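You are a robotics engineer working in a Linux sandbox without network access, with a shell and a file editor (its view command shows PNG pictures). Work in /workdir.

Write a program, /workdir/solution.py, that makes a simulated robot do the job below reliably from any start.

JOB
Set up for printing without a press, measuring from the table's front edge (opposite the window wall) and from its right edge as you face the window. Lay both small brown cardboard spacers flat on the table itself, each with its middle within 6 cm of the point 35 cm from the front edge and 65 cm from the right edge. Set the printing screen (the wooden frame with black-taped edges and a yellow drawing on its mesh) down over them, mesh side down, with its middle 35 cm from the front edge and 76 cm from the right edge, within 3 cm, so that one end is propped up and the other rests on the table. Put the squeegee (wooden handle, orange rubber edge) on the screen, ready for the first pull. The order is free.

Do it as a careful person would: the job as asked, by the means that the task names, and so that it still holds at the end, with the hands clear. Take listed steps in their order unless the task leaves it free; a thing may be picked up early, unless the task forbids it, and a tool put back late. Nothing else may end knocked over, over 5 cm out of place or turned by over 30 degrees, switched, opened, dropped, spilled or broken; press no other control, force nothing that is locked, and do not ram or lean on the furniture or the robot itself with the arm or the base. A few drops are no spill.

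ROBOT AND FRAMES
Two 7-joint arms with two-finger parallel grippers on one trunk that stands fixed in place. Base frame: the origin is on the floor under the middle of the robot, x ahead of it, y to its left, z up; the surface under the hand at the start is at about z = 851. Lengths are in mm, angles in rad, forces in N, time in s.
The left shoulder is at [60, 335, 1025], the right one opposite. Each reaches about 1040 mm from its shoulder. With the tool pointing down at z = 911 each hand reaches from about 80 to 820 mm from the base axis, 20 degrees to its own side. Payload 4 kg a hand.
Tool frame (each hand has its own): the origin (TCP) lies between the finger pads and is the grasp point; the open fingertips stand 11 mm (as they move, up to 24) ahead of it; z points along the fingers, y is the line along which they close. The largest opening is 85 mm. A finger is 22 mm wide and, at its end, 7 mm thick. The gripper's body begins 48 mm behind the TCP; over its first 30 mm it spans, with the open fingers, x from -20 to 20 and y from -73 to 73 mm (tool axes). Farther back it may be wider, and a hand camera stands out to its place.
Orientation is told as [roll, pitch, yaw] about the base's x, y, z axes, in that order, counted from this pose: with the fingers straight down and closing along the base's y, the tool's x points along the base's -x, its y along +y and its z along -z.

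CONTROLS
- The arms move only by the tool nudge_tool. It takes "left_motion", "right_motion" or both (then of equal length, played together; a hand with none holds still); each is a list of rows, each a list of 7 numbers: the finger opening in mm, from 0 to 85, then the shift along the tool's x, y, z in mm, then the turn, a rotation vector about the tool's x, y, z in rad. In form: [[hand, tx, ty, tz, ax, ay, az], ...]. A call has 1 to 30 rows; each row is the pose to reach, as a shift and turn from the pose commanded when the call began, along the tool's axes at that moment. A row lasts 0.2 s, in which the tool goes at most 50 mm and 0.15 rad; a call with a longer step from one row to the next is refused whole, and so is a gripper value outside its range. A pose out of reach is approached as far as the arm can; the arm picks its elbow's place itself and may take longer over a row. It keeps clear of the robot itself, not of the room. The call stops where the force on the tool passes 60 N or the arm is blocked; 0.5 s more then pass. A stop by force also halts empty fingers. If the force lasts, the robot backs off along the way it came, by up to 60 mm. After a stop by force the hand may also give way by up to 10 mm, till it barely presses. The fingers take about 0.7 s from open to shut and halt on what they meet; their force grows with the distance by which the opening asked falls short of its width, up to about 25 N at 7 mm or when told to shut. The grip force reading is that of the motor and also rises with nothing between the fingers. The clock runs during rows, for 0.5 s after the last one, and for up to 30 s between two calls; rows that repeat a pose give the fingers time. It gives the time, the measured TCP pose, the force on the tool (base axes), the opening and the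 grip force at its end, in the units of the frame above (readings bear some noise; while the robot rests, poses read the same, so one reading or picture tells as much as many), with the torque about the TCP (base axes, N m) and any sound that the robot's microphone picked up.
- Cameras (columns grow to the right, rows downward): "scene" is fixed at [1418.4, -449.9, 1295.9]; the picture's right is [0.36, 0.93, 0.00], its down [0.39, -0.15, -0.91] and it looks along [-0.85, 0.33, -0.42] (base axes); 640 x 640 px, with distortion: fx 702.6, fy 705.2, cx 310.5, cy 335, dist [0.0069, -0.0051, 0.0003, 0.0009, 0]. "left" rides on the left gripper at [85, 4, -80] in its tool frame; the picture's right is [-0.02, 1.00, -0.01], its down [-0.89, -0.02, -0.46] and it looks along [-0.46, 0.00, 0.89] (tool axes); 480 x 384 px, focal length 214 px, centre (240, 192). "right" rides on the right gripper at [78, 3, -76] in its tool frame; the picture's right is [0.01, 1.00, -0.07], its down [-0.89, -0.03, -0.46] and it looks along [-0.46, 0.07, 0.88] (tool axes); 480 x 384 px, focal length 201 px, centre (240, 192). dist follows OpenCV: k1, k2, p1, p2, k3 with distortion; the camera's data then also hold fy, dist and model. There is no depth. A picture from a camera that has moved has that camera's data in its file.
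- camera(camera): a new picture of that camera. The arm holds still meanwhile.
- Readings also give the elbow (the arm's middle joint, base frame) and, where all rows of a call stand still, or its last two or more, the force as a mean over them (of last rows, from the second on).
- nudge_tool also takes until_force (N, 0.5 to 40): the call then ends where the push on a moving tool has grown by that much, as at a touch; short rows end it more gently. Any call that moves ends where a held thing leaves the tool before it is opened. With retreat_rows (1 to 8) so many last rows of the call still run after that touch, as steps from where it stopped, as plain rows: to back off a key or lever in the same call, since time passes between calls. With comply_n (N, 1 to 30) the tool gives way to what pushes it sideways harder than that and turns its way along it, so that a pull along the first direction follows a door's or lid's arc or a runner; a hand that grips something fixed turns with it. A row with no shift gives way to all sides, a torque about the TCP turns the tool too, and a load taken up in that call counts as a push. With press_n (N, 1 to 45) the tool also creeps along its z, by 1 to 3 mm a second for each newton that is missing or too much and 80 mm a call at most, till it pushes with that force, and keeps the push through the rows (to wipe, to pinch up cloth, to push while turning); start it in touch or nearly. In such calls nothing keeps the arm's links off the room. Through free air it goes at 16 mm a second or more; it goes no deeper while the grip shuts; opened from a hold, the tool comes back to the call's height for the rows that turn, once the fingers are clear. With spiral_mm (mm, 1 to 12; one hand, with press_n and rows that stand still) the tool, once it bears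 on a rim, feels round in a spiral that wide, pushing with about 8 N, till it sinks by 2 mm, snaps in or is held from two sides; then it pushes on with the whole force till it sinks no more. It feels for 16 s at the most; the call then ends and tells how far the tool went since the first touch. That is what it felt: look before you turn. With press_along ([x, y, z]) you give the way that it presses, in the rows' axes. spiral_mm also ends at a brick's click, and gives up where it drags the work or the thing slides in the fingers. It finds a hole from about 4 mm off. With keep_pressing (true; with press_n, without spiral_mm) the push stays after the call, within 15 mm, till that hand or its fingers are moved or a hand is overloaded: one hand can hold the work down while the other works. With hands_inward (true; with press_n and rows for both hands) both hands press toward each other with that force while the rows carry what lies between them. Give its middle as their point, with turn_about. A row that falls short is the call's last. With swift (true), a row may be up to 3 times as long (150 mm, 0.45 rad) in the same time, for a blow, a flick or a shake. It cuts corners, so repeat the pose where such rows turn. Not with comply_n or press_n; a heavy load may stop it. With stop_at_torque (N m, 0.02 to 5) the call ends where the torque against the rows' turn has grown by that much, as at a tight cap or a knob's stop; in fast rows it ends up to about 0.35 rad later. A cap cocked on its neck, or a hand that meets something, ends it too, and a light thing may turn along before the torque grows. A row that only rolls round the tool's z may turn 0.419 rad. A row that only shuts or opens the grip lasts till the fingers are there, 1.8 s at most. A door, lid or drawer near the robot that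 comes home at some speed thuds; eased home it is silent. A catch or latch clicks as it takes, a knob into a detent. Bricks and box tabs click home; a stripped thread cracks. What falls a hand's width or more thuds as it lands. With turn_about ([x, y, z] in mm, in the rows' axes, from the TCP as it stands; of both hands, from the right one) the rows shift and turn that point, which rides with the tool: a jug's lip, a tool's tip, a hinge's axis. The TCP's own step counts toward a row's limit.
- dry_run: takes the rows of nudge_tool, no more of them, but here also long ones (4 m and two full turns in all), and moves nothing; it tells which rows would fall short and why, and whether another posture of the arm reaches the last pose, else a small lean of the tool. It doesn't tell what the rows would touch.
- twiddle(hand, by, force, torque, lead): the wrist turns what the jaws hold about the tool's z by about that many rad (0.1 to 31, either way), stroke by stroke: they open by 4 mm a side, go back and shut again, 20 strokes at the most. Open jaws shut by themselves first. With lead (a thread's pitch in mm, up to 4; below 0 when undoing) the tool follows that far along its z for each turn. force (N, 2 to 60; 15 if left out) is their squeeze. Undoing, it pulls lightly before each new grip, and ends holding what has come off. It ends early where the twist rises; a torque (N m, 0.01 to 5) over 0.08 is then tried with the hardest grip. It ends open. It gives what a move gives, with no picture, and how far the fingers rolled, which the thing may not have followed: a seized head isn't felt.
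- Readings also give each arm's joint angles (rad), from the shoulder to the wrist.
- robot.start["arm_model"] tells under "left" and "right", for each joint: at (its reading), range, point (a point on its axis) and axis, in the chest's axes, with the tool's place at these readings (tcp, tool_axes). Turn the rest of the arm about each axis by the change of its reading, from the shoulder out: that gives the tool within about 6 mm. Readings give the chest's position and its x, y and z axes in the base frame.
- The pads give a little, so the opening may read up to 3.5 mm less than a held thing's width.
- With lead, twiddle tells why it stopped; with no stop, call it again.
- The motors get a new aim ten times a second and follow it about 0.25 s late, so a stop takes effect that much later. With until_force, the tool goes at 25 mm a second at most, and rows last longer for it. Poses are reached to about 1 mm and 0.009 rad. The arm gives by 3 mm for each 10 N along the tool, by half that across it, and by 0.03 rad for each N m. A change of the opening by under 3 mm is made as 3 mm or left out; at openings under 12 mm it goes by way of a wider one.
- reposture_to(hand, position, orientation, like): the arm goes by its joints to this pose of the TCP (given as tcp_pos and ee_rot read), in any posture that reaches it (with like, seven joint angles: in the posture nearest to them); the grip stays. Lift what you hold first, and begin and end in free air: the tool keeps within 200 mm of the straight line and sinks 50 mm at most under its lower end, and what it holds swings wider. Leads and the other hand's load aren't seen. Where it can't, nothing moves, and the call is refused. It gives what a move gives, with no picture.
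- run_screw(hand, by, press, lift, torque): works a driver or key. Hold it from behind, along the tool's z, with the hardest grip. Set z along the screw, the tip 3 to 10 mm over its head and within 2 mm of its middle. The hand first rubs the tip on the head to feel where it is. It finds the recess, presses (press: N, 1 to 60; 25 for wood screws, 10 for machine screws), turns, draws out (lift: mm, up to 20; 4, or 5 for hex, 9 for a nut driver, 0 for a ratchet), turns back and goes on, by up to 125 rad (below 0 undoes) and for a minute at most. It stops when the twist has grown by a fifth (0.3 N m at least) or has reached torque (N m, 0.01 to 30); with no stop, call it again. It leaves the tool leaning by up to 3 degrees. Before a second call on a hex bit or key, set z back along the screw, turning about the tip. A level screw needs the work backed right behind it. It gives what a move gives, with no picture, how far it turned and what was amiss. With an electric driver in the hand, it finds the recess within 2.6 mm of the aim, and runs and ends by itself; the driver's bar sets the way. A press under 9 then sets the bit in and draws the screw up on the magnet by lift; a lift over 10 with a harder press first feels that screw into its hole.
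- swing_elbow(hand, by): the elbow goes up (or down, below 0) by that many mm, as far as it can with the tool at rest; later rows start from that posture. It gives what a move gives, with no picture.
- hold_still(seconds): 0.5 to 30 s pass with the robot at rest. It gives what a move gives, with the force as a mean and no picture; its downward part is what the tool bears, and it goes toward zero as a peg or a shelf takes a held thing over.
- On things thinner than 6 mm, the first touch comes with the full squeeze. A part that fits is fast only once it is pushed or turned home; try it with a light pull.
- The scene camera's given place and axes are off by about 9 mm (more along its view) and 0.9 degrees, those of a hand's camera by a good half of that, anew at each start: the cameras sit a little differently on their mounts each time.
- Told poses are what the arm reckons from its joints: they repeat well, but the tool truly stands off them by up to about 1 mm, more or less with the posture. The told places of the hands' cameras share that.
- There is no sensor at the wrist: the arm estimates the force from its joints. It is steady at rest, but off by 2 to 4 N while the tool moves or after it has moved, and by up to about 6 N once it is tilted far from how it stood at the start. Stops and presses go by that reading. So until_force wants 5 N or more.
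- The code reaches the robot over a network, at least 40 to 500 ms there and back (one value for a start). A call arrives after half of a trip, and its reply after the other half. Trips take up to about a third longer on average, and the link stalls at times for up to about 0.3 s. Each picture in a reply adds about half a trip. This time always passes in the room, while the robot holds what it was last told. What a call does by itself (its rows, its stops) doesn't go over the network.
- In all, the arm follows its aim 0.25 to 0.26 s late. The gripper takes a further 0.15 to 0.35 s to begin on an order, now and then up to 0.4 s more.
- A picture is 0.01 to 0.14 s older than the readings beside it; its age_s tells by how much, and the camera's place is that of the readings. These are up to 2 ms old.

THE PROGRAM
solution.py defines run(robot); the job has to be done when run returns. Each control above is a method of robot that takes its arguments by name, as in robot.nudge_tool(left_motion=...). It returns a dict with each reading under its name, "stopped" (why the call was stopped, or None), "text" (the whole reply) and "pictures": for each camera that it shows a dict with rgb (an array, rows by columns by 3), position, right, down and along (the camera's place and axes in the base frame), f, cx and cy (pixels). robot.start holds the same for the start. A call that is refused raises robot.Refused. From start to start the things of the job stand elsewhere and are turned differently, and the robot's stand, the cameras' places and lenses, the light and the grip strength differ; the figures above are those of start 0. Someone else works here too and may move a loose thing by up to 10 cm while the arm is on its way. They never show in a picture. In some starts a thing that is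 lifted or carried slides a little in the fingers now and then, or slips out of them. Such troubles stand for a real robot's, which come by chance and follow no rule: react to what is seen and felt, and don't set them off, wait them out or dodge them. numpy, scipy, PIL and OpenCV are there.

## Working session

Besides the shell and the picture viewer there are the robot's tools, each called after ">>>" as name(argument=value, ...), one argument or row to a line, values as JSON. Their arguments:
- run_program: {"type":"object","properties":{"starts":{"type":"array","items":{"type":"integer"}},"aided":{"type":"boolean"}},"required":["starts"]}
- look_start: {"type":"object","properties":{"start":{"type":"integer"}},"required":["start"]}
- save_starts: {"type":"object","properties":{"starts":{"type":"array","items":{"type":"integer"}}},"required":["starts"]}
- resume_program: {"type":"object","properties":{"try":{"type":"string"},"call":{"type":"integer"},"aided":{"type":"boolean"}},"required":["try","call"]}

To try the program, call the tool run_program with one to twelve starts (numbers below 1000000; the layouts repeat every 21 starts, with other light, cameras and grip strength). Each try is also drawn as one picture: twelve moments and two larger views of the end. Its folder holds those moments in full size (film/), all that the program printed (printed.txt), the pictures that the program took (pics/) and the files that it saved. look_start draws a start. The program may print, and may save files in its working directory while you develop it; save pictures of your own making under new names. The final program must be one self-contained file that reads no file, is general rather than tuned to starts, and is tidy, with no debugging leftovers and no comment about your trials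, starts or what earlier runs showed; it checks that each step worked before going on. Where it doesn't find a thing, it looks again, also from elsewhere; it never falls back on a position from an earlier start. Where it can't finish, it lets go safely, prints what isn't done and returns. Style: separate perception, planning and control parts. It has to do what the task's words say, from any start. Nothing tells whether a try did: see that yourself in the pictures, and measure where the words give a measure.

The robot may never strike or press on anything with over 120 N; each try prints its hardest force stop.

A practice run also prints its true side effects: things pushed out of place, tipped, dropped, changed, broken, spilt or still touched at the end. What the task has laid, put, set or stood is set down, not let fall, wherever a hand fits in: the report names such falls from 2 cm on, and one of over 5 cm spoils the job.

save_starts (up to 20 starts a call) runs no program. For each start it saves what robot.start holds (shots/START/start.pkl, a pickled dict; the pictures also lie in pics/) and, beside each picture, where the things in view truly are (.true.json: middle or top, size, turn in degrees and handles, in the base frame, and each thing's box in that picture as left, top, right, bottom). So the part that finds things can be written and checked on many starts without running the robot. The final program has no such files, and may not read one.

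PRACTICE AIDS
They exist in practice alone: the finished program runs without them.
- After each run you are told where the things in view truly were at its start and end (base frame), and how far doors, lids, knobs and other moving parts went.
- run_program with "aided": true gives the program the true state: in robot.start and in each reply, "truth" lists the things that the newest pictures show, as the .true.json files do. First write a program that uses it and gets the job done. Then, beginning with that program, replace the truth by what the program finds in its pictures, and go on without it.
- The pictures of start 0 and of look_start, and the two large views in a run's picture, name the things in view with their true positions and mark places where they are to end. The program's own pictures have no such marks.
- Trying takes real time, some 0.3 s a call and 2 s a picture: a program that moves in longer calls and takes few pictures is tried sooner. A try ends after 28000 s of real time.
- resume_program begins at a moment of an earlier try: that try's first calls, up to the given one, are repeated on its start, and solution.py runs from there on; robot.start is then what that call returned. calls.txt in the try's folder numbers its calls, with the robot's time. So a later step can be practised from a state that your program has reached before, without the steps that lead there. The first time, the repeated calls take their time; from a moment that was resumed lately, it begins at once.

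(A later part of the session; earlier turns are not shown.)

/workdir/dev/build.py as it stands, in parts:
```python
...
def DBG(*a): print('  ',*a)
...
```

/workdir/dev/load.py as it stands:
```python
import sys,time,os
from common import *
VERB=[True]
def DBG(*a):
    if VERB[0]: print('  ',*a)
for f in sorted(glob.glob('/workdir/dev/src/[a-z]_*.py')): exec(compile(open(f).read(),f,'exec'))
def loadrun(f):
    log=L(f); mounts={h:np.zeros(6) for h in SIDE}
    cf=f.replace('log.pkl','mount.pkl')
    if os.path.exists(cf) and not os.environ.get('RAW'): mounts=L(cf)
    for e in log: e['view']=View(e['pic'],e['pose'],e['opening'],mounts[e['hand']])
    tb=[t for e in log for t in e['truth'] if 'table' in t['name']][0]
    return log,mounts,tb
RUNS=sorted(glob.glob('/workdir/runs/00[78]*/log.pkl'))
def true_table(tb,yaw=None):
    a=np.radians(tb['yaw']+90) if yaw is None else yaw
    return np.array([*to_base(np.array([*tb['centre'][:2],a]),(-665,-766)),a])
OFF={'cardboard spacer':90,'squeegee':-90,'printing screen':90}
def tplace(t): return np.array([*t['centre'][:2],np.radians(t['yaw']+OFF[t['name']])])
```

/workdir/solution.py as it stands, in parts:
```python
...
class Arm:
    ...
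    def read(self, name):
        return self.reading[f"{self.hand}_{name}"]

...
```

```bash
cd /workdir/dev; cat src/g_arm.py src/h_job.py; cat build.py rep.py
```

```text
# ---------------------------------------------------------------- control: one arm

class Arm:
    """An arm with its fingers and its camera, moved by poses in the base frame."""

    FAST, STEADY, SLOW, CREEP = 45.0, 32.0, 7.0, 2.5  # mm a row
    ROW_RAD = 0.135
    CALL_ROWS = 22
    TOUCH_N = 6.0

    def __init__(self, robot, hand):
        self.robot, self.hand = robot, hand
        self.reading = robot.start
        self.opening = WIDE_OPEN
        self.grip = None
        self.mount = np.zeros(6)
        self.pose = self.measured()

    def read(self, name):
        return self.reading[f"{self.hand}_{name}"]

    def measured(self):
        pose = np.array([*self.read("tcp_pos"), *self.read("ee_rot")], float)
        by_wrist = bearing(self.hand, pose) + SIDE[self.hand] * (np.pi - self.read("joint angles")[6])
        pose[5] = by_wrist + wrap(pose[5] - by_wrist)
        return pose

    def look(self):
        picture = self.robot.camera(camera=self.hand)["pictures"][self.hand]
        SAVE(self, picture)
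        return View(picture, self.measured(), self.read("gripper_width"), self.mount)

    def play(self, poses, **options):
        """Runs through poses in one call, a row each. Tells whether the hand got to the last."""
        axes = tool_axes(self.pose)
        rows = [[self.opening, *(axes.T @ (pose[:3] - self.pose[:3])),
                 *Rotation.from_matrix(axes.T @ tool_axes(pose)).as_rotvec()] for pose in poses]
        self.reading = self.robot.nudge_tool(**{f"{self.hand}_motion": np.array(rows).tolist()}, **options)
        miss = self.measured() - poses[-1]
        cut_short = self.reading["stopped"] or "out of reach" in self.reading["text"]
        arrived = not cut_short and np.linalg.norm(miss[:3]) < 10 and np.abs(miss[3:]).max() < 0.08
        # Rows count from the commanded pose, which the readings only tell roughly.
        self.pose = poses[-1] + (0.3 if arrived else 1.0) * miss
        DBG('miss', self.hand, poses[-1], miss, (self.reading['stopped'] or '')[:70], self.read('force'), [l[40:200] for l in self.reading['text'].splitlines() if 'out of reach' in l], self.read('joint angles') if not self.reading['stopped'] else '') if not arrived and 'as was asked' not in (self.reading['stopped'] or '') else None
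        return arrived

    def move(self, *waypoints, pace=FAST, **options):
        poses = [self.pose]
        for waypoint in waypoints:
            way = waypoint - poses[-1]
            count = int(max(np.linalg.norm(way[:3]) / pace, np.abs(way[3:]).sum() / self.ROW_RAD)) + 1
            poses += list(np.linspace(poses[-1], waypoint, count + 1)[1:])
        poses = poses[1:] + poses[-1:]
        return all(self.play(poses[k:k + self.CALL_ROWS], **options) for k in range(0, len(poses), self.CALL_ROWS))

    def travel(self, target, safe_z):
        """Goes to a pose by way of a safe height."""
        if apart(self.pose, target) < 20 and abs(self.pose[5] - target[5]) < 0.3:
            return self.move(target)
        start, end = (raised(pose, max(safe_z - pose[2], 0)) for pose in (self.pose, target))
        return self.move(*(drawn_in(self.hand, pose) for pose in np.linspace(start, end, 6)), target)

    def park(self, safe_z):
        """Goes out of the other arm's way, and there into the upright posture if it has left it."""
        pose = PARKED[self.hand]
        posture = upright_posture(self.hand, pose)
        if apart(self.pose, pose) > 10:
            self.travel(pose, safe_z)
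            if np.abs(self.read("joint angles") - posture).max() > 0.8 and self.pose[2] > safe_z + 50:
                DBG('reposture', self.hand, self.read("joint angles"))
                with contextlib.suppress(self.robot.Refused):
                    self.reading = self.robot.reposture_to(hand=self.hand, position=pose[:3].tolist(),
                                                           orientation=pose[3:].tolist(), like=posture.tolist())
                    self.pose = self.measured()
                DBG('   ->', self.read("joint angles"), self.pose)

    def feel(self, target, force=TOUCH_N):
        """Creeps toward a pose and eases off at the first touch. Returns the height of that touch, or None."""
        self.move(target, pace=self.CREEP, until_force=force)
        if not self.reading["stopped"]:
            return None
        height = self.pose[2]
        self.move(raised(self.pose, 0.8))
        return height

    def set_fingers(self, opening):
        self.opening = opening
        self.play([self.pose] * 2)
        return self.read("gripper_width")

    def is_holding(self):
        return self.grip is not None and self.set_fingers(self.grip.squeeze) > self.grip.squeeze + 1.2

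    def take(self, grasp, grip):
        """Goes down to a grasp and closes on the thing. Tells whether it sits in the fingers as planned."""
        self.move(backed_off(grasp, 0.7 * HOVER), pace=self.SLOW)
        self.feel(backed_off(grasp, 0.0 if grip.tip_height else -6.0))
        DBG('take depth', self.pose - grasp)
        if self.pose[2] > grasp[2] + 2.8:
            return False
        self.grip = grip
        width = self.set_fingers(grip.squeeze)
        DBG('width', width, self.read('finger_force'), self.read('force'))
        return width > grip.squeeze + 1.2 and abs(width - grip.width) < 3.5

    def set_down(self, release):
        """Lowers what the hand holds till it rests, then lets go and draws back."""
        if self.is_holding():
            self.feel(raised(release, -2.0), self.grip.landing_force)
            DBG('set down', self.pose - release)
        if self.grip:
            self.set_fingers(self.grip.opening)
            self.grip = None
        self.move(backed_off(self.pose, HOVER), pace=2 * self.SLOW)

    def carry_out(self, transfer):
        """Takes, carries and sets down a thing. Returns where the thing should now be, or None if it wasn't taken."""
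        taken = self.take(transfer.grasp, GRIPS[transfer.thing.kind])
        arrived = taken and self.move(transfer.path[0], pace=self.SLOW) and self.move(*transfer.path[1:], pace=self.STEADY)
        short = np.zeros(6) if arrived else (self.pose - transfer.release) * (1, 1, 0, 0, 0, 1)
        self.set_down(transfer.release + short)
        return transfer.outcome + short if taken else None


# ---------------------------------------------------------------- control: the job

class Job:
    """Looks, plans and acts in turns until the scene shows the job as done."""

    MOST_STEPS = 40
    SAFE_HEIGHT = 105.0
    PARTS = {SPACER: "laying the spacers", SCREEN: "propping the screen on them", SQUEEGEE: "putting the squeegee on it"}

    def __init__(self, robot):
        self.arms = {hand: Arm(robot, hand) for hand in SIDE}
        self.table_z = TABLE_Z_GUESS
        self.scene = None
        self.failed_grasps = []
        self.flat_layings = 0
        self.undone = list(self.PARTS)

    @property
    def hand_poses(self):
        return {hand: arm.pose for hand, arm in self.arms.items()}

    def go(self, hand, pose, opening=WIDE_OPEN):
        """Brings one hand to a pose, with the other out of its way. Tells whether it got there."""
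        arm, safe_z = self.arms[hand], self.table_z + self.SAFE_HEIGHT
        self.arms["left" if hand == "right" else "right"].park(safe_z)
        arm.opening = opening
        if arm.travel(pose, safe_z):
            return True
        arm.park(safe_z)
        return arm.travel(pose, safe_z)

    def look_from(self, hand, pose):
        self.go(hand, pose)
        return self.arms[hand].look()

    def looks_at(self, target, kind, count):
        for hand, pose in viewpoints(target, kind, self.hand_poses)[:count]:
            yield self.look_from(hand, pose)

    def looks_around(self):
        for kind, (u, v) in itertools.product((SCREEN, SQUEEGEE), SEARCH_POINTS):
            yield from self.looks_at(self.scene.on_table(u, v), kind, 1)

    def touch_table(self, views, z):
        """The table's height as both hands feel it at bare spots, or None if they don't agree."""
        room, heights = bare_room(views, z), []
        for hand in ("right", "left"):
            pose = touch_pose(hand, room, z)
            self.go(hand, raised(pose, HOVER), TOUCH_OPENING)
            heights.append(self.arms[hand].feel(raised(pose, -10.0)))
            self.arms[hand].move(raised(pose, HOVER))
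        DBG('touch', z, [h and h - tip_length(TOUCH_OPENING) for h in heights])
        return None if None in heights or np.ptp(heights) > 3.0 else np.mean(heights) - tip_length(TOUCH_OPENING)

    def measure_table(self, views):
        """Corrects the cameras and finds the table's height and edges. Returns an empty Scene, or None."""
        heights = [calibrate(views[hand], TABLE_Z_GUESS, 7.0, (14, 4)) for hand in SIDE]
        both = views["left"] + views["right"]
        z = None if None in heights else self.touch_table(both, np.mean(heights))
        if z is None or None in [calibrate(views[hand], z, 0.1, (3,)) for hand in SIDE]:
            return None
        self.table_z = z
        table = find_table(both, z)
        DBG('table', table, z)
        return None if table is None else Scene(table, z)

    def survey(self):
        """Finds the table and the things on it."""
        views = {hand: [arm.look()] for hand, arm in self.arms.items()}
        self.stand_clear()
        for shift in SURVEY_SHIFTS:
            for hand, poses in SURVEY.items():
                views[hand] += [self.look_from(hand, pose + lying([*shift, 0], TABLE_Z_GUESS)) for pose in poses]
            self.scene = self.measure_table(views)
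            if self.scene:
                break
        else:
            raise Unfinished("the table's height and edges can't be made out")
        fresh, further = views["left"] + views["right"], self.looks_around()
        while missing := self.scene.take_stock(fresh):
            fresh = list(itertools.islice(further, 1))
            if not fresh:
                raise Unfinished(f"a {missing[0].name} can't be found")
        DBG('stock', [(t.kind.name, t.pose, round(t.shown, 2)) for t in self.scene.things])

    def check_room_for_screen(self):
        """Sees how far the table is bare toward the screen's low end."""
        (u, v), (half_u, half_v) = SCREEN_POINT, SCREEN.half
        strip = (u - half_u, u + half_u), (v + half_v - SCREEN_TOLERANCE - 10, v + half_v + 10)
        for view in self.looks_at(self.scene.on_table(u, v + half_v), SCREEN, 1):
            self.scene.bare_until = bare_until(view, self.scene.table, self.scene.z, *strip)
        DBG('bare until', self.scene.bare_until)

    def find_again(self, thing):
        views = itertools.chain(self.looks_at(thing.pose, thing.kind, 3), self.looks_around())
        if not any(self.scene.update(thing, view) for view in views):
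            raise Unfinished(f"the {thing.kind.name} can't be found again")

    def finds_screen_propped(self):
        """Whether the last look, or else one from another side, shows the screen propped."""
        screen = self.scene.the(SCREEN)
        return is_propped(self.scene) or any(self.scene.update(screen, view) and is_propped(self.scene)
                                             for view in self.looks_at(screen.pose, SCREEN, 4))

    def review(self, thing):
        """Looks at a thing that was handled and at its neighbours. A screen that lies flat puts the spacers in doubt."""
        scene = self.scene
        self.find_again(thing)
        for other in scene.besides(thing):
            if (other in scene.doubted or gap(thing.outline, other.outline) < 30) and not scene.is_hidden(other):
                self.find_again(other)
        if thing.kind is SCREEN and lies_at(thing, screen_goal(scene)):
            self.flat_layings = 0 if self.finds_screen_propped() else self.flat_layings + 1
            if self.flat_layings == 1:
                scene.doubted.update(scene.every(SPACER))

    def attempt(self, planned):
        """Hovers over a thing and, if a last look shows it where it was expected, moves it and sees how it lies."""
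        thing, arm = planned.thing, self.arms[planned.hand]
        DBG('PLAN', thing.kind.name, planned.hand, 'grasp', planned.grasp, 'release', planned.release, 'lift', round(planned.path[0][2] - planned.grasp[2], 1), 'to', self.scene.coordinates(planned.outcome))
        hovering = self.go(planned.hand, backed_off(planned.grasp, HOVER), GRIPS[thing.kind].opening)
        outcome = None
        if hovering and self.scene.confirm(thing, arm.look()):
            transfer = plan_transfer(self.scene, thing, planned.goal, self.hand_poses, self.failed_grasps)
            if not (transfer and transfer.starts_like(planned)):
                return
            outcome = arm.carry_out(transfer)
        if outcome is None:
            self.failed_grasps.append(planned.grasp)
        else:
            thing.pose = outcome
        self.review(thing)

    def work(self):
        self.survey()
        self.find_again(self.scene.the(SCREEN))
        self.check_room_for_screen()
        for _ in range(self.MOST_STEPS):
            self.undone = not_done(self.scene)
            if not self.undone:
                break
            self.attempt(next_transfer(self.scene, self.hand_poses, self.failed_grasps))
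        else:
            raise Unfinished("the things don't end up where they are put")
        if self.flat_layings:
            self.undone = [SCREEN]
            raise Unfinished("the screen seems to lie flat")

    def stand_clear(self):
        """Sets down whatever is held and takes both hands away."""
        for arm in self.arms.values():
            if arm.grip:
                arm.set_down(raised(arm.pose, self.table_z - arm.pose[2]))
            arm.park(self.table_z + self.SAFE_HEIGHT)


def run(robot):
    job = Job(robot)
    try:
        job.work()
        print("Done: the screen is propped on both spacers, with the squeegee on it.")
    except (Unfinished, robot.Refused) as trouble:
        print(f"Stopped: {trouble}. Not done: {', '.join(Job.PARTS[kind] for kind in job.undone)}.")
    finally:
        job.stand_clear()
"""python build.py [final|debug] [experiment.py]"""
import glob,sys,re
mode=sys.argv[1] if len(sys.argv)>1 else 'debug'
text=''.join(open(f).read() for f in sorted(glob.glob('/workdir/dev/src/[a-z]_*.py')))
if mode=='final':
    text=''.join(l for l in text.splitlines(True) if not re.match(r'\s*(DBG|SAVE)\(',l))
else:
    text+='''

import pickle
np.set_printoptions(suppress=True,precision=2,linewidth=200)
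def DBG(*a): print('  ',*a)
_N=[0]
def SAVE(arm,picture):
    pickle.dump(dict(hand=arm.hand,pic=picture,pose=arm.measured(),opening=arm.read('gripper_width'),mount=arm.mount.copy()),open('v%02d.pkl'%_N[0],'wb')); print('   view',_N[0],arm.hand,arm.measured(),'t',arm.reading['time']); _N[0]+=1
'''
    for f in sys.argv[2:]: text+='\n'+open(f).read()
open('/workdir/solution.py','w').write(text)
compile(text,'solution.py','exec'); print(len(text.splitlines()),'lines')
"""digest of a batch's logs"""
import sys,glob,re
for d in sorted(glob.glob(f'/workdir/runs/{sys.argv[1]}_start*'),key=lambda d:int(d.split('start')[1])):
    L=open(d+'/printed.txt').read().splitlines()
    print('==',d[14:],'views',sum(l.startswith('   view') for l in L),'plans',' '.join(l.split()[1][:2]+l.split()[2][0].upper() for l in L if 'PLAN' in l),'|',L[-1][:90])
    for i,l in enumerate(L):
        if re.match(r'\s+(miss|reposture|NOTE)',l) or 'Traceback' in l: print('  ',l[:260])
        if 'bare until' in l and not 930<float(l.split()[-1])<950: print(l)
        if 'update screen' in l: print('    ',L[i-1].strip(),l.split('by')[0].strip()[14:],l[-10:]) if len(sys.argv)>2 else None
        if l.startswith('   view') and i+1<len(L) and L[i+1].startswith('   view') and int(l.split()[1])>13: print('   NOTHING in',l[:80])
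        if 'set down' in l:
            dz=float(l.replace('[',' ').split()[4])
            if dz>3: print('   early',l)
        if 'take depth' in l:
            dz=float(l.replace('[',' ').split()[4])
            if abs(dz)>1.5: print('   depth',l)
        if 'update' in l:
            by=[float(x) for x in l.split('by [')[1].split(']')[0].split()]
            if max(abs(by[0]),abs(by[1]))>4: print('   moved',l[:110])
```

```bash
cd /workdir/dev; python - <<'E'
s=open('build.py').read()
s=s.replace("def DBG(*a): print('  ',*a)","def LOG(*a):\n    with open('log.txt','a') as f: print(*a,file=f)\ndef DBG(*a): LOG('  ',*a)")
s=s.replace("; print('   view'","; LOG('   view'")
open('build.py','w').write(s)
s=open('rep.py').read()
s=s.replace("L=open(d+'/printed.txt').read().splitlines()","L=open(d+'/log.txt').read().splitlines()+open(d+'/printed.txt').read().splitlines()")
open('rep.py','w').write(s)
E
python build.py debug; tail -12 ../solution.py; ls ../runs | tail -8; ls ../runs/012_start1 | head -20
```

```text
1263 lines
    finally:
        job.stand_clear()


import pickle
np.set_printoptions(suppress=True,precision=2,linewidth=200)
def LOG(*a):
    with open('log.txt','a') as f: print(*a,file=f)
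def DBG(*a): LOG('  ',*a)
_N=[0]
def SAVE(arm,picture):
    pickle.dump(dict(hand=arm.hand,pic=picture,pose=arm.measured(),opening=arm.read('gripper_width'),mount=arm.mount.copy()),open('v%02d.pkl'%_N[0],'wb')); LOG('   view',_N[0],arm.hand,arm.measured(),'t',arm.reading['time']); _N[0]+=1
010_start1
011_start1
012_start1
012_start17
012_start18
012_start2
012_start3
012_start4
calls.txt
film
film.png
pics
printed.txt
solution.py
v00.pkl
v01.pkl
v02.pkl
v03.pkl
v04.pkl
v05.pkl
v06.pkl
v07.pkl
v08.pkl
v09.pkl
v10.pkl
v11.pkl
v12.pkl
v13.pkl
```

>>> run_program(
  starts=[3,4,17,18,11,12],
)

```text
start 3: the program ran to its end; ended at 311 s after 120 calls; force stops 0; side effects: none; picture: runs/013_start3/film.png
truly, at the start (base frame, mm): cardboard spacer middle [517.0, 4.0, 847.0], turned -107.0 degrees; work table middle [978.0, 313.0, 420.0], turned -84.0 degrees; cardboard spacer middle [498.0, 132.0, 847.0], turned -171.0 degrees; printing screen middle [845.0, -151.0, 854.0], turned -72.0 degrees; squeegee middle [518.0, -168.0, 856.0], turned -82.0 degrees
truly, at the end (base frame, mm): work table middle [978.0, 313.0, 420.0], turned -84.0 degrees; printing screen middle [668.0, 256.0, 857.0], turned -84.0 degrees; squeegee middle [661.0, 327.0, 859.0], turned 6.0 degrees; long tape strip middle [621.0, 610.0, 852.0], its own corners [[578.0, 745.0, 855.0], [618.0, 473.0, 878.0], [664.0, 478.0, 869.0], [625.0, 751.0, 859.0]], 100% lying open; release paper middle [667.0, 615.0, 854.0], its own corners [[562.0, 756.0, 858.0], [607.0, 457.0, 888.0], [773.0, 474.0, 857.0], [729.0, 773.0, 882.0]], 100% lying open; short tape strip middle [685.0, 552.0, 850.0], its own corners [[670.0, 606.0, 846.0], [676.0, 497.0, 861.0], [700.0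, 498.0, 858.0], [694.0, 607.0, 847.0]], 100% lying open; short tape strip middle [667.0, 685.0, 849.0], its own corners [[643.0, 735.0, 856.0], [667.0, 629.0, 847.0], [691.0, 634.0, 846.0], [666.0, 740.0, 859.0]], 100% lying open; short tape strip middle [726.0, 556.0, 847.0], its own corners [[701.0, 606.0, 846.0], [729.0, 500.0, 855.0], [752.0, 506.0, 852.0], [724.0, 612.0, 847.0]], 100% lying open; short tape strip middle [709.0, 689.0, 851.0], its own corners [[693.0, 741.0, 862.0], [700.0, 634.0, 846.0], [724.0, 635.0, 846.0], [717.0, 742.0, 866.0]], 100% lying open
truly, parts that move: pressure roller turns from 0 (shut) to 360 (open) degrees: 0 at the start, 0 to 0 on the way, 0 at the end
Done: the screen is propped on both spacers, with the squeegee on it.

start 4: the program ran to its end; ended at 304 s after 132 calls; force stops 0; side effects: none; picture: runs/013_start4/film.png
truly, at the start (base frame, mm): cardboard spacer middle [482.0, 35.0, 855.0], turned -143.0 degrees; work table middle [1004.0, 251.0, 428.0], turned -93.0 degrees; cardboard spacer middle [520.0, 117.0, 855.0], turned -103.0 degrees; printing screen middle [787.0, -234.0, 862.0], turned -80.0 degrees; squeegee middle [426.0, -111.0, 864.0], turned 91.0 degrees
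truly, at the end (base frame, mm): work table middle [1004.0, 251.0, 428.0], turned -93.0 degrees; printing screen middle [687.0, 241.0, 865.0], turned -92.0 degrees; squeegee middle [689.0, 312.0, 867.0], turned -3.0 degrees; long tape strip middle [693.0, 598.0, 860.0], its own corners [[670.0, 737.0, 863.0], [670.0, 462.0, 886.0], [717.0, 460.0, 877.0], [718.0, 736.0, 867.0]], 100% lying open; release paper middle [740.0, 595.0, 862.0], its own corners [[656.0, 750.0, 866.0], [657.0, 448.0, 896.0], [824.0, 440.0, 865.0], [824.0, 743.0, 890.0]], 100% lying open; short tape strip middle [748.0, 530.0, 858.0], its own corners [[741.0, 586.0, 854.0], [731.0, 478.0, 869.0], [755.0, 475.0, 866.0], [765.0, 583.0, 855.0]], 100% lying open; short tape strip middle [750.0, 664.0, 857.0], its own corners [[734.0, 718.0, 864.0], [742.0, 609.0, 855.0], [766.0, 611.0, 854.0], [757.0, 719.0, 867.0]], 100% lying open; short tape strip middle [790.0, 528.0, 855.0], its own corners [[772.0, 581.0, 855.0], [785.0, 473.0, 863.0], [808.0, 475.0, 860.0], [796.0, 584.0, 855.0]], 100% lying open
truly, parts that move: pressure roller turns from 0 (shut) to 360 (open) degrees: 0 at the start, 0 to 0 on the way, 0 at the end
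Done: the screen is propped on both spacers, with the squeegee on it.

start 17: the program ran to its end; ended at 317 s after 126 calls; force stops 0; side effects: none; picture: runs/013_start17/film.png
truly, at the start (base frame, mm): cardboard spacer middle [518.0, 27.0, 856.0], turned -91.0 degrees; work table middle [1030.0, 152.0, 429.0], turned -95.0 degrees; cardboard spacer middle [566.0, 120.0, 856.0], turned -113.0 degrees; printing screen middle [768.0, -308.0, 863.0], turned -82.0 degrees; squeegee middle [385.0, -378.0, 865.0], turned 95.0 degrees
truly, at the end (base frame, mm): work table middle [1030.0, 152.0, 429.0], turned -95.0 degrees; printing screen middle [715.0, 155.0, 866.0], turned -95.0 degrees; squeegee middle [720.0, 225.0, 868.0], turned -5.0 degrees; long tape strip middle [733.0, 510.0, 861.0], its own corners [[715.0, 650.0, 864.0], [705.0, 375.0, 887.0], [751.0, 371.0, 878.0], [763.0, 647.0, 868.0]], 100% lying open; release paper middle [780.0, 505.0, 863.0], its own corners [[702.0, 663.0, 867.0], [691.0, 361.0, 897.0], [858.0, 349.0, 871.0], [869.0, 650.0, 891.0]], 100% lying open; short tape strip middle [792.0, 574.0, 858.0], its own corners [[778.0, 628.0, 865.0], [782.0, 519.0, 855.0], [806.0, 520.0, 855.0], [802.0, 628.0, 868.0]], 100% lying open
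Done: the screen is propped on both spacers, with the squeegee on it.

start 18: the program ran to its end; ended at 398 s after 146 calls; force stops 0; side effects: none; picture: runs/013_start18/film.png
truly, at the start (base frame, mm): cardboard spacer middle [503.0, -36.0, 855.0], turned -19.0 degrees; work table middle [1002.0, 286.0, 428.0], turned -88.0 degrees; cardboard spacer middle [456.0, 111.0, 855.0], turned -91.0 degrees; printing screen middle [880.0, -189.0, 862.0], turned -76.0 degrees; squeegee middle [460.0, -330.0, 864.0], turned 170.0 degrees
truly, at the end (base frame, mm): work table middle [1002.0, 286.0, 428.0], turned -88.0 degrees; printing screen middle [690.0, 249.0, 865.0], turned -88.0 degrees; squeegee middle [689.0, 320.0, 868.0], turned 1.0 degrees; long tape strip middle [667.0, 608.0, 860.0], its own corners [[633.0, 745.0, 863.0], [654.0, 471.0, 886.0], [701.0, 472.0, 877.0], [681.0, 747.0, 867.0]], 100% lying open; release paper middle [714.0, 609.0, 862.0], its own corners [[619.0, 757.0, 866.0], [642.0, 455.0, 896.0], [809.0, 461.0, 865.0], [786.0, 762.0, 890.0]], 100% lying open; short tape strip middle [726.0, 544.0, 858.0], its own corners [[715.0, 599.0, 854.0], [714.0, 491.0, 869.0], [738.0, 490.0, 866.0], [739.0, 599.0, 855.0]], 100% lying open; short tape strip middle [718.0, 679.0, 857.0], its own corners [[698.0, 730.0, 864.0], [715.0, 623.0, 855.0], [738.0, 626.0, 854.0], [722.0, 733.0, 868.0]], 100% lying open; short tape strip middle [768.0, 545.0, 855.0], its own corners [[746.0, 597.0, 855.0], [767.0, 490.0, 863.0], [790.0, 494.0, 860.0], [770.0, 602.0, 855.0]], 100% lying open; short tape strip middle [760.0, 679.0, 859.0], its own corners [[748.0, 733.0, 871.0], [748.0, 625.0, 854.0], [772.0, 625.0, 854.0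], [772.0, 732.0, 874.0]], 100% lying open
truly, parts that move: pressure roller turns from 0 (shut) to 360 (open) degrees: 0 at the start, 0 to 0 on the way, 0 at the end
Done: the screen is propped on both spacers, with the squeegee on it.

start 11: the program ran to its end; ended at 299 s after 121 calls; force stops 0; side effects: none; picture: runs/013_start11/film.png
truly, at the start (base frame, mm): cardboard spacer middle [391.0, 63.0, 846.0], turned 163.0 degrees; work table middle [920.0, 287.0, 420.0], turned -90.0 degrees; cardboard spacer middle [431.0, 233.0, 846.0], turned 60.0 degrees; printing screen middle [678.0, -176.0, 853.0], turned -77.0 degrees; squeegee middle [366.0, -343.0, 855.0], turned -84.0 degrees
truly, at the end (base frame, mm): work table middle [920.0, 287.0, 420.0], turned -90.0 degrees; printing screen middle [606.0, 264.0, 856.0], turned -90.0 degrees; squeegee middle [605.0, 335.0, 859.0], turned 0.0 degrees; long tape strip middle [595.0, 620.0, 852.0], its own corners [[566.0, 758.0, 855.0], [578.0, 484.0, 879.0], [625.0, 483.0, 870.0], [614.0, 759.0, 858.0]], 100% lying open; release paper middle [642.0, 619.0, 853.0], its own corners [[552.0, 770.0, 858.0], [566.0, 469.0, 890.0], [732.0, 468.0, 856.0], [719.0, 770.0, 881.0]], 100% lying open; short tape strip middle [653.0, 554.0, 849.0], its own corners [[644.0, 610.0, 846.0], [638.0, 501.0, 860.0], [662.0, 500.0, 857.0], [667.0, 608.0, 846.0]], 100% lying open; short tape strip middle [649.0, 689.0, 849.0], its own corners [[630.0, 741.0, 856.0], [643.0, 633.0, 846.0], [667.0, 636.0, 846.0], [654.0, 744.0, 859.0]], 100% lying open; short tape strip middle [695.0, 554.0, 847.0], its own corners [[674.0, 607.0, 846.0], [692.0, 499.0, 855.0], [715.0, 502.0, 851.0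], [698.0, 610.0, 846.0]], 100% lying open; short tape strip middle [691.0, 688.0, 851.0], its own corners [[680.0, 742.0, 862.0], [677.0, 634.0, 846.0], [701.0, 633.0, 845.0], [704.0, 740.0, 866.0]], 100% lying open
Done: the screen is propped on both spacers, with the squeegee on it.

start 12: the program ran to its end; ended at 331 s after 121 calls; force stops 0; side effects: none; picture: runs/013_start12/film.png
truly, at the start (base frame, mm): cardboard spacer middle [431.0, 57.0, 847.0], turned -117.0 degrees; work table middle [978.0, 238.0, 420.0], turned -91.0 degrees; cardboard spacer middle [442.0, 325.0, 847.0], turned 18.0 degrees; printing screen middle [768.0, -199.0, 854.0], turned -78.0 degrees; squeegee middle [440.0, -298.0, 856.0], turned 176.0 degrees; short tape strip middle [714.0, 509.0, 849.0], its own corners [[705.0, 565.0, 846.0], [699.0, 456.0, 860.0], [723.0, 454.0, 857.0], [729.0, 563.0, 847.0]], 100% lying open; long tape strip middle [657.0, 575.0, 852.0], its own corners [[630.0, 714.0, 855.0], [638.0, 439.0, 878.0], [685.0, 438.0, 869.0], [678.0, 714.0, 859.0]], 100% lying open; short tape strip middle [756.0, 508.0, 847.0], its own corners [[736.0, 561.0, 846.0], [752.0, 453.0, 855.0], [776.0, 456.0, 851.0], [760.0, 564.0, 846.0]], 100% lying open; release paper middle [704.0, 574.0, 853.0], its own corners [[616.0, 726.0, 858.0], [626.0, 424.0, 888.0], [792.0, 422.0, 856.0], [783.0, 724.0, 882.0]], 100% lying open
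truly, at the end (base frame, mm): work table middle [978.0, 238.0, 420.0], turned -91.0 degrees; printing screen middle [663.0, 216.0, 857.0], turned -91.0 degrees; squeegee middle [664.0, 288.0, 859.0], turned -1.0 degrees; long tape strip middle [657.0, 575.0, 852.0], its own corners [[630.0, 714.0, 855.0], [638.0, 439.0, 878.0], [685.0, 438.0, 869.0], [678.0, 714.0, 859.0]], 100% lying open; release paper middle [704.0, 574.0, 853.0], its own corners [[616.0, 726.0, 858.0], [626.0, 424.0, 888.0], [792.0, 422.0, 856.0], [783.0, 724.0, 882.0]], 100% lying open; short tape strip middle [714.0, 509.0, 849.0], its own corners [[705.0, 565.0, 846.0], [699.0, 456.0, 860.0], [723.0, 454.0, 857.0], [729.0, 563.0, 847.0]], 100% lying open; short tape strip middle [712.0, 644.0, 849.0], its own corners [[694.0, 696.0, 856.0], [706.0, 588.0, 846.0], [730.0, 591.0, 846.0], [718.0, 698.0, 859.0]], 100% lying open; short tape strip middle [756.0, 508.0, 847.0], its own corners [[736.0, 561.0, 846.0], [752.0, 453.0, 855.0], [776.0, 456.0, 851.0], [760.0, 564.0, 846.0]], 100% lying open; short tape strip middle [754.0, 643.0, 851.0], its own corners [[744.0, 697.0, 862.0], [739.0, 589.0, 846.0], [763.0, 588.0, 846.0], [768.0, 694.0, 866.0]], 100% lying open
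Done: the screen is propped on both spacers, with the squeegee on it.
```

```bash
cd /workdir/dev; python rep.py 013
```

```text
== 013_start3 views 28 plans spL spL sqR scR sqL | Done: the screen is propped on both spacers, with the squeegee on it.
      reposture left [-1.155, 0.429, -1.007, 1.272, 0.363, 1.623, 1.553]
== 013_start4 views 32 plans spL spL sqR sqR scR scR sqL | Done: the screen is propped on both spacers, with the squeegee on it.
   NOTHING in    view 21 right [ 409.8  -110.6   918.3     0.07    0.     -1.56] t 188.4
   moved    update squeegee uv [143.87 444.84] by [42.49 66.9   0.    0.   -0.    0.  ] z 0.0 [ 0.   -0.    0.71] shown
== 013_start11 views 28 plans spL spL sqR scR sqL | Done: the screen is propped on both spacers, with the squeegee on it.
      reposture left [-1.143, 0.421, -0.972, 1.269, 0.34, 1.621, 1.574]
== 013_start12 views 28 plans spL spL sqR scR sqL | Done: the screen is propped on both spacers, with the squeegee on it.
   early    set down [-0.59  0.18  7.75  0.    0.    0.  ]
== 013_start17 views 29 plans spL spL scR sqR sqL | Done: the screen is propped on both spacers, with the squeegee on it.
== 013_start18 views 35 plans spL spL sqR sqR scR scL sqL | Done: the screen is propped on both spacers, with the squeegee on it.
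   NOTHING in    view 14 left [ 375.5   301.6  1144.7     0.      0.3     3.17] t 134.6
   NOTHING in    view 15 left [ 645.9   309.   1144.1    -0.      0.3     3.17] t 140.2
   NOTHING in    view 24 right [ 458.1  -347.7   917.8    -0.07   -0.     -3.32] t 238.3
   moved    update squeegee uv [105.42  73.73] by [  2.19 -91.46   0.     0.     0.    -0.02] z 0.0 [ 0.   0.  78.5] sh
      reposture left [-1.175, 0.457, -1.07, 1.26, 0.398, 1.648, 1.522]
```

View /workdir/runs/013_start18/film.png

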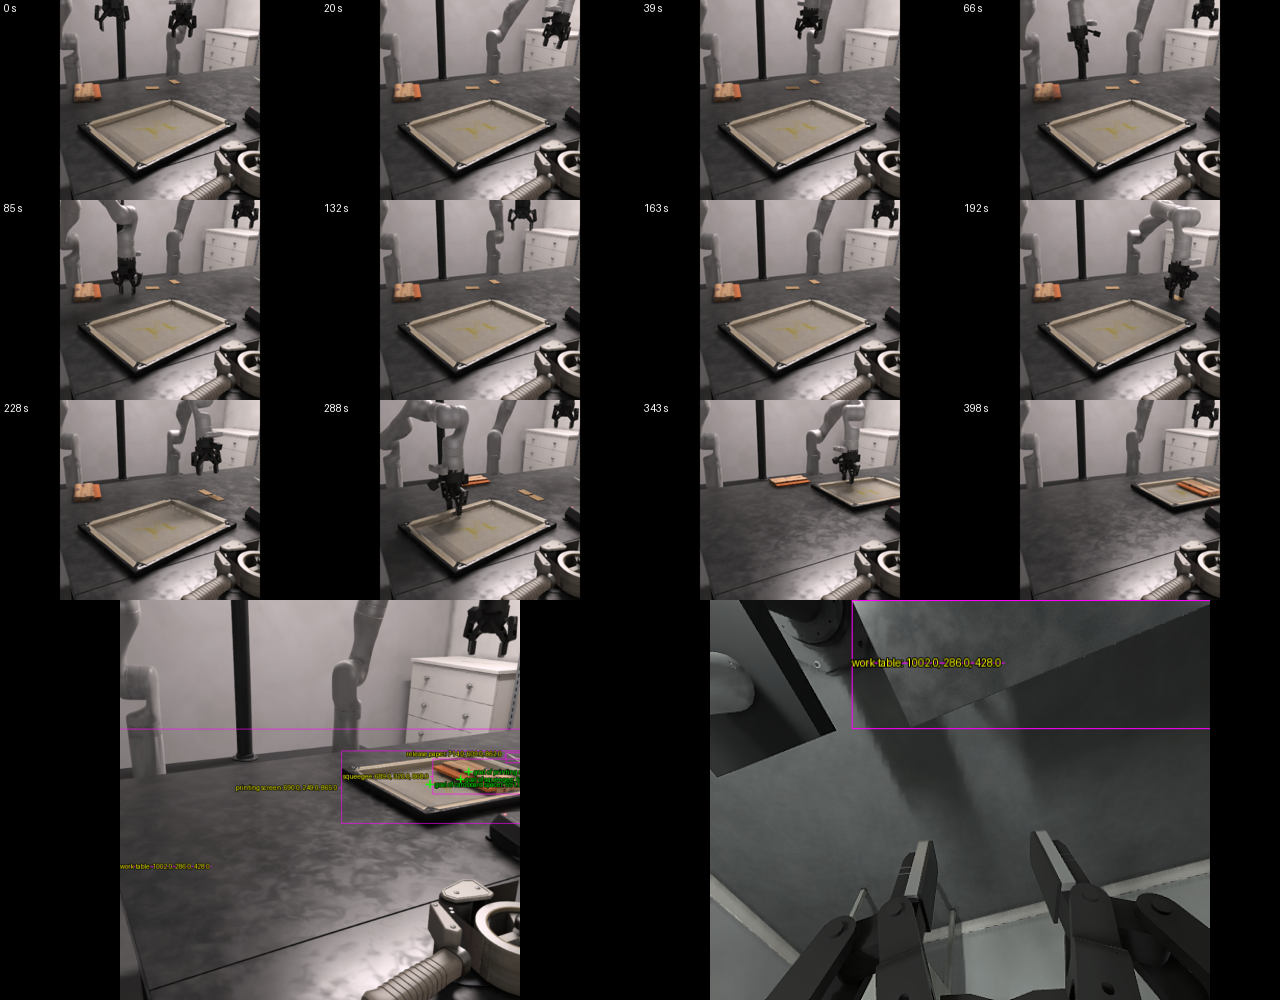

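```bash
cd /workdir/dev; ls ../runs/013_start18/film; grep -n "view 1[3-7]" -A2 ../runs/013_start18/log.txt | head -30; echo; grep -n "early\|set down" -B4 -A5 ../runs/013_start12/log.txt | tail -42; cat sv.py
```

```text
00_0s.png
01_20s.png
02_39s.png
03_66s.png
04_85s.png
05_132s.png
06_163s.png
07_192s.png
08_228s.png
09_288s.png
10_343s.png
11_398s.png
14:   view 13 right [ 350.3 -100.3 1071.5   -0.     0.2   -0. ] t 71.1
15-   calib 1174 1124 0.61 [ 3.5  3.8 -6.6] [-0.04  0.41 -0.09] 854.0
16-   calib 392 341 0.9 [-2.1  0.1 -4.6] [-0.31  0.24 -0.13] 852.2
--
25:   view 14 left [ 375.5   301.6  1144.7     0.      0.3     3.17] t 134.6
26:   view 15 left [ 645.9   309.   1144.1    -0.      0.3     3.17] t 140.2
27:   view 16 left [ 652.9    29.6  1143.6    -0.      0.3     3.17] t 146.2
28-   stock [('screen', array([ 878.85, -186.49,  852.3 ,    0.  ,    0.  ,    0.25]), np.float64(0.5)), ('squeegee', array([ 460.96, -330.54,  852.3 ,    0.  ,    0.  ,    1.39]), np.float64(0.99)), ('spacer', array([457.03, 111.45, 852.3 ,   0.  ,   0.  ,  -0.02]), np.float64(1.0)), ('spacer', array([503.25, -35.5 , 852.3 ,   0.  ,   0.  ,   1.26]), np.float64(1.0))]
29:   view 17 right [ 714.4  -229.   1142.6     0.      0.29   -2.89] t 158.1
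30-   free fit -0.2 [-0.03  0.  ]
31-   update screen uv [527.71 296.47] by [ 0.26 -1.18 -0.   -0.    0.   -0.  ] z -0.0 [-0.    0.   14.18] shown 0.75

38-   update spacer uv [389.55 650.28] by [ 0.55  0.27  0.    0.   -0.    0.01] z 0.0 [ 0.   -0.   -0.52] shown 1.0
39-   PLAN spacer left grasp [441.39 324.93 867.25   0.     0.     1.88] release [623.08 128.52 867.25   0.     0.     3.13] lift 9.0 to [311. 650.]
40-   view 18 left [440.8  325.2  906.3    0.    -0.     1.88] t 182.2
41-   update spacer uv [126.39 843.05] by [ 0.12 -0.5   0.    0.    0.   -0.  ] z 0.0 [  0.     0.   -72.26] shown 1.0
42-   take depth [ 0.08  0.01 -0.33  0.   -0.    0.  ]
43-   width 38.0 17.2 [-1.2, -0.8, 2.7]
44:   set down [-0.17  0.02 -1.36  0.    0.   -0.  ]
45-   view 19 left [549.3  128.9  945.6   -0.     0.3    3.13] t 205.6
46-   update spacer uv [309.79 650.38] by [-1.21  0.4   0.   -0.   -0.   -0.01] z 0.0 [-0.   -0.   -1.19] shown 1.0
47-   view 20 left [628.7  128.2  945.6   -0.     0.3    3.13] t 208.8
48-   update spacer uv [389.9 650.2] by [ 0.35 -0.09 -0.   -0.    0.    0.  ] z 0.0 [ 0.   -0.   -0.49] shown 1.0
49-   PLAN squeegee right grasp [ 440.9  -313.07  869.32   -0.07    0.     -3.21] release [375.02 -37.62 869.32  -0.07   0.    -4.73] lift 14.0 to [ 80. 480.]
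--
51-   free fit 0.5 [-0.29 -0.97]
52-   update squeegee uv [135.89 219.73] by [-0.65 -0.28  0.   -0.   -0.    0.  ] z 0.0 [-0. -0. 86.] shown 0.89
53-   take depth [ 0.07  0.26  0.08 -0.   -0.   -0.  ]
54-   width 79.1 29.8 [-2.2, 0.0, -0.8]
55:   set down [-0.59  0.18  7.75  0.    0.    0.  ]
56-   view 22 right [312.1  -36.4  985.4    0.     0.3   -3.16] t 243.9
57-   free fit 1.4 [-0.35 -1.46]
58-   update squeegee uv [ 79.42 481.67] by [-0.56  1.68  0.    0.   -0.    0.  ] z 0.0 [ 0.   -0.   -0.69] shown 0.99
59-   PLAN screen right grasp [ 629.88 -226.51  873.47   -0.     -0.35   -4.51] release [523.52 220.86 876.27   0.    -0.35  -4.73] lift 26.0 to [350. 742.]
60-   view 23 right [ 632.1  -241.1   911.     -0.     -0.35   -4.51] t 249.7
61-   confirm (array([-0.15,  0.43,  0.  ,  0.  , -0.  ,  0.  ]), np.float64(0.0))
62-   take depth [ 0.01  0.    0.1  -0.   -0.    0.  ]
63-   width 28.8 30.1 [-0.7, 0.8, -1.0]
64:   set down [ 0.54  0.13 -1.06 -0.   -0.   -0.  ]
65-   view 24 left [ 571.6   221.4  1138.6     0.      0.3     3.13] t 286.4
66-   free fit 2.7 [-0.54 -0.01]
67-   update screen uv [348.46 740.8 ] by [-1.56 -1.18 -0.07 -0.01 -0.   -0.  ] z 2.7 [-0.54 -0.01 -1.  ] shown 1.0
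68-   PLAN squeegee left grasp [374.46 -35.99 869.32   0.07   0.     4.7 ] release [663.28 303.14 873.32   0.07   0.     3.13] lift 36.7 to [348.46 810.8 ]
69-   view 25 left [372.7  -36.5  909.8    0.07  -0.01   4.7 ] t 291.6
70-   free fit 0.3 [ 0.46 -0.61]
71-   update squeegee uv [ 78.81 482.22] by [-0.6   0.56 -0.    0.   -0.   -0.  ] z -0.0 [ 0.   -0.   -0.77] shown 0.88
72-   take depth [ 0.01 -0.03  0.02 -0.    0.    0.  ]
73-   width 79.6 29.8 [0.0, 0.5, -0.7]
74:   set down [ 0.45 -0.17  0.7   0.    0.   -0.  ]
75-   view 26 left [664.   366.4  988.9    0.     0.3    1.56] t 320.2
76-   free fit 3.2 [-0.04 -1.03]
77-   update squeegee uv [349.21 810.15] by [ 0.75 -0.66 -0.82 -0.   -0.02 -0.  ] z 3.2 [ -0.04  -1.03 -90.97] shown 0.98
78-   view 27 left [ 570.1   221.3  1138.7     0.01    0.3     3.13] t 325.5
79-   free fit 2.8 [-0.67 -0.01]
from load import *
import sys
def getview(run,i):
    e=L(glob.glob(f'/workdir/runs/{run}/v{i:02d}.pkl')[0]); m=e['mount']
    if not m.any(): m=[x for x in map(L,sorted(glob.glob(f'/workdir/runs/{run}/v??.pkl'))[14:22]) if x['hand']==e['hand']][0]['mount']
    return View(e['pic'],e['pose'],e['opening'],m)
if __name__=='__main__':
    sheet([getview(sys.argv[1],int(i)).rgb.astype(np.uint8) for i in sys.argv[2:]],3,'v.png',1.0)
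```

```bash
cd /workdir/dev; python - <<'E'
from PIL import Image
im=Image.open('/workdir/runs/013_start17/film.png').crop((120,600,520,1000)).resize((1200,1200),Image.LANCZOS); im.crop((0,250,1200,850)).save('z1.png')
E
python sv.py 013_start12 26 27 20; cp v.png z2.png
```

```text
(no output)
```

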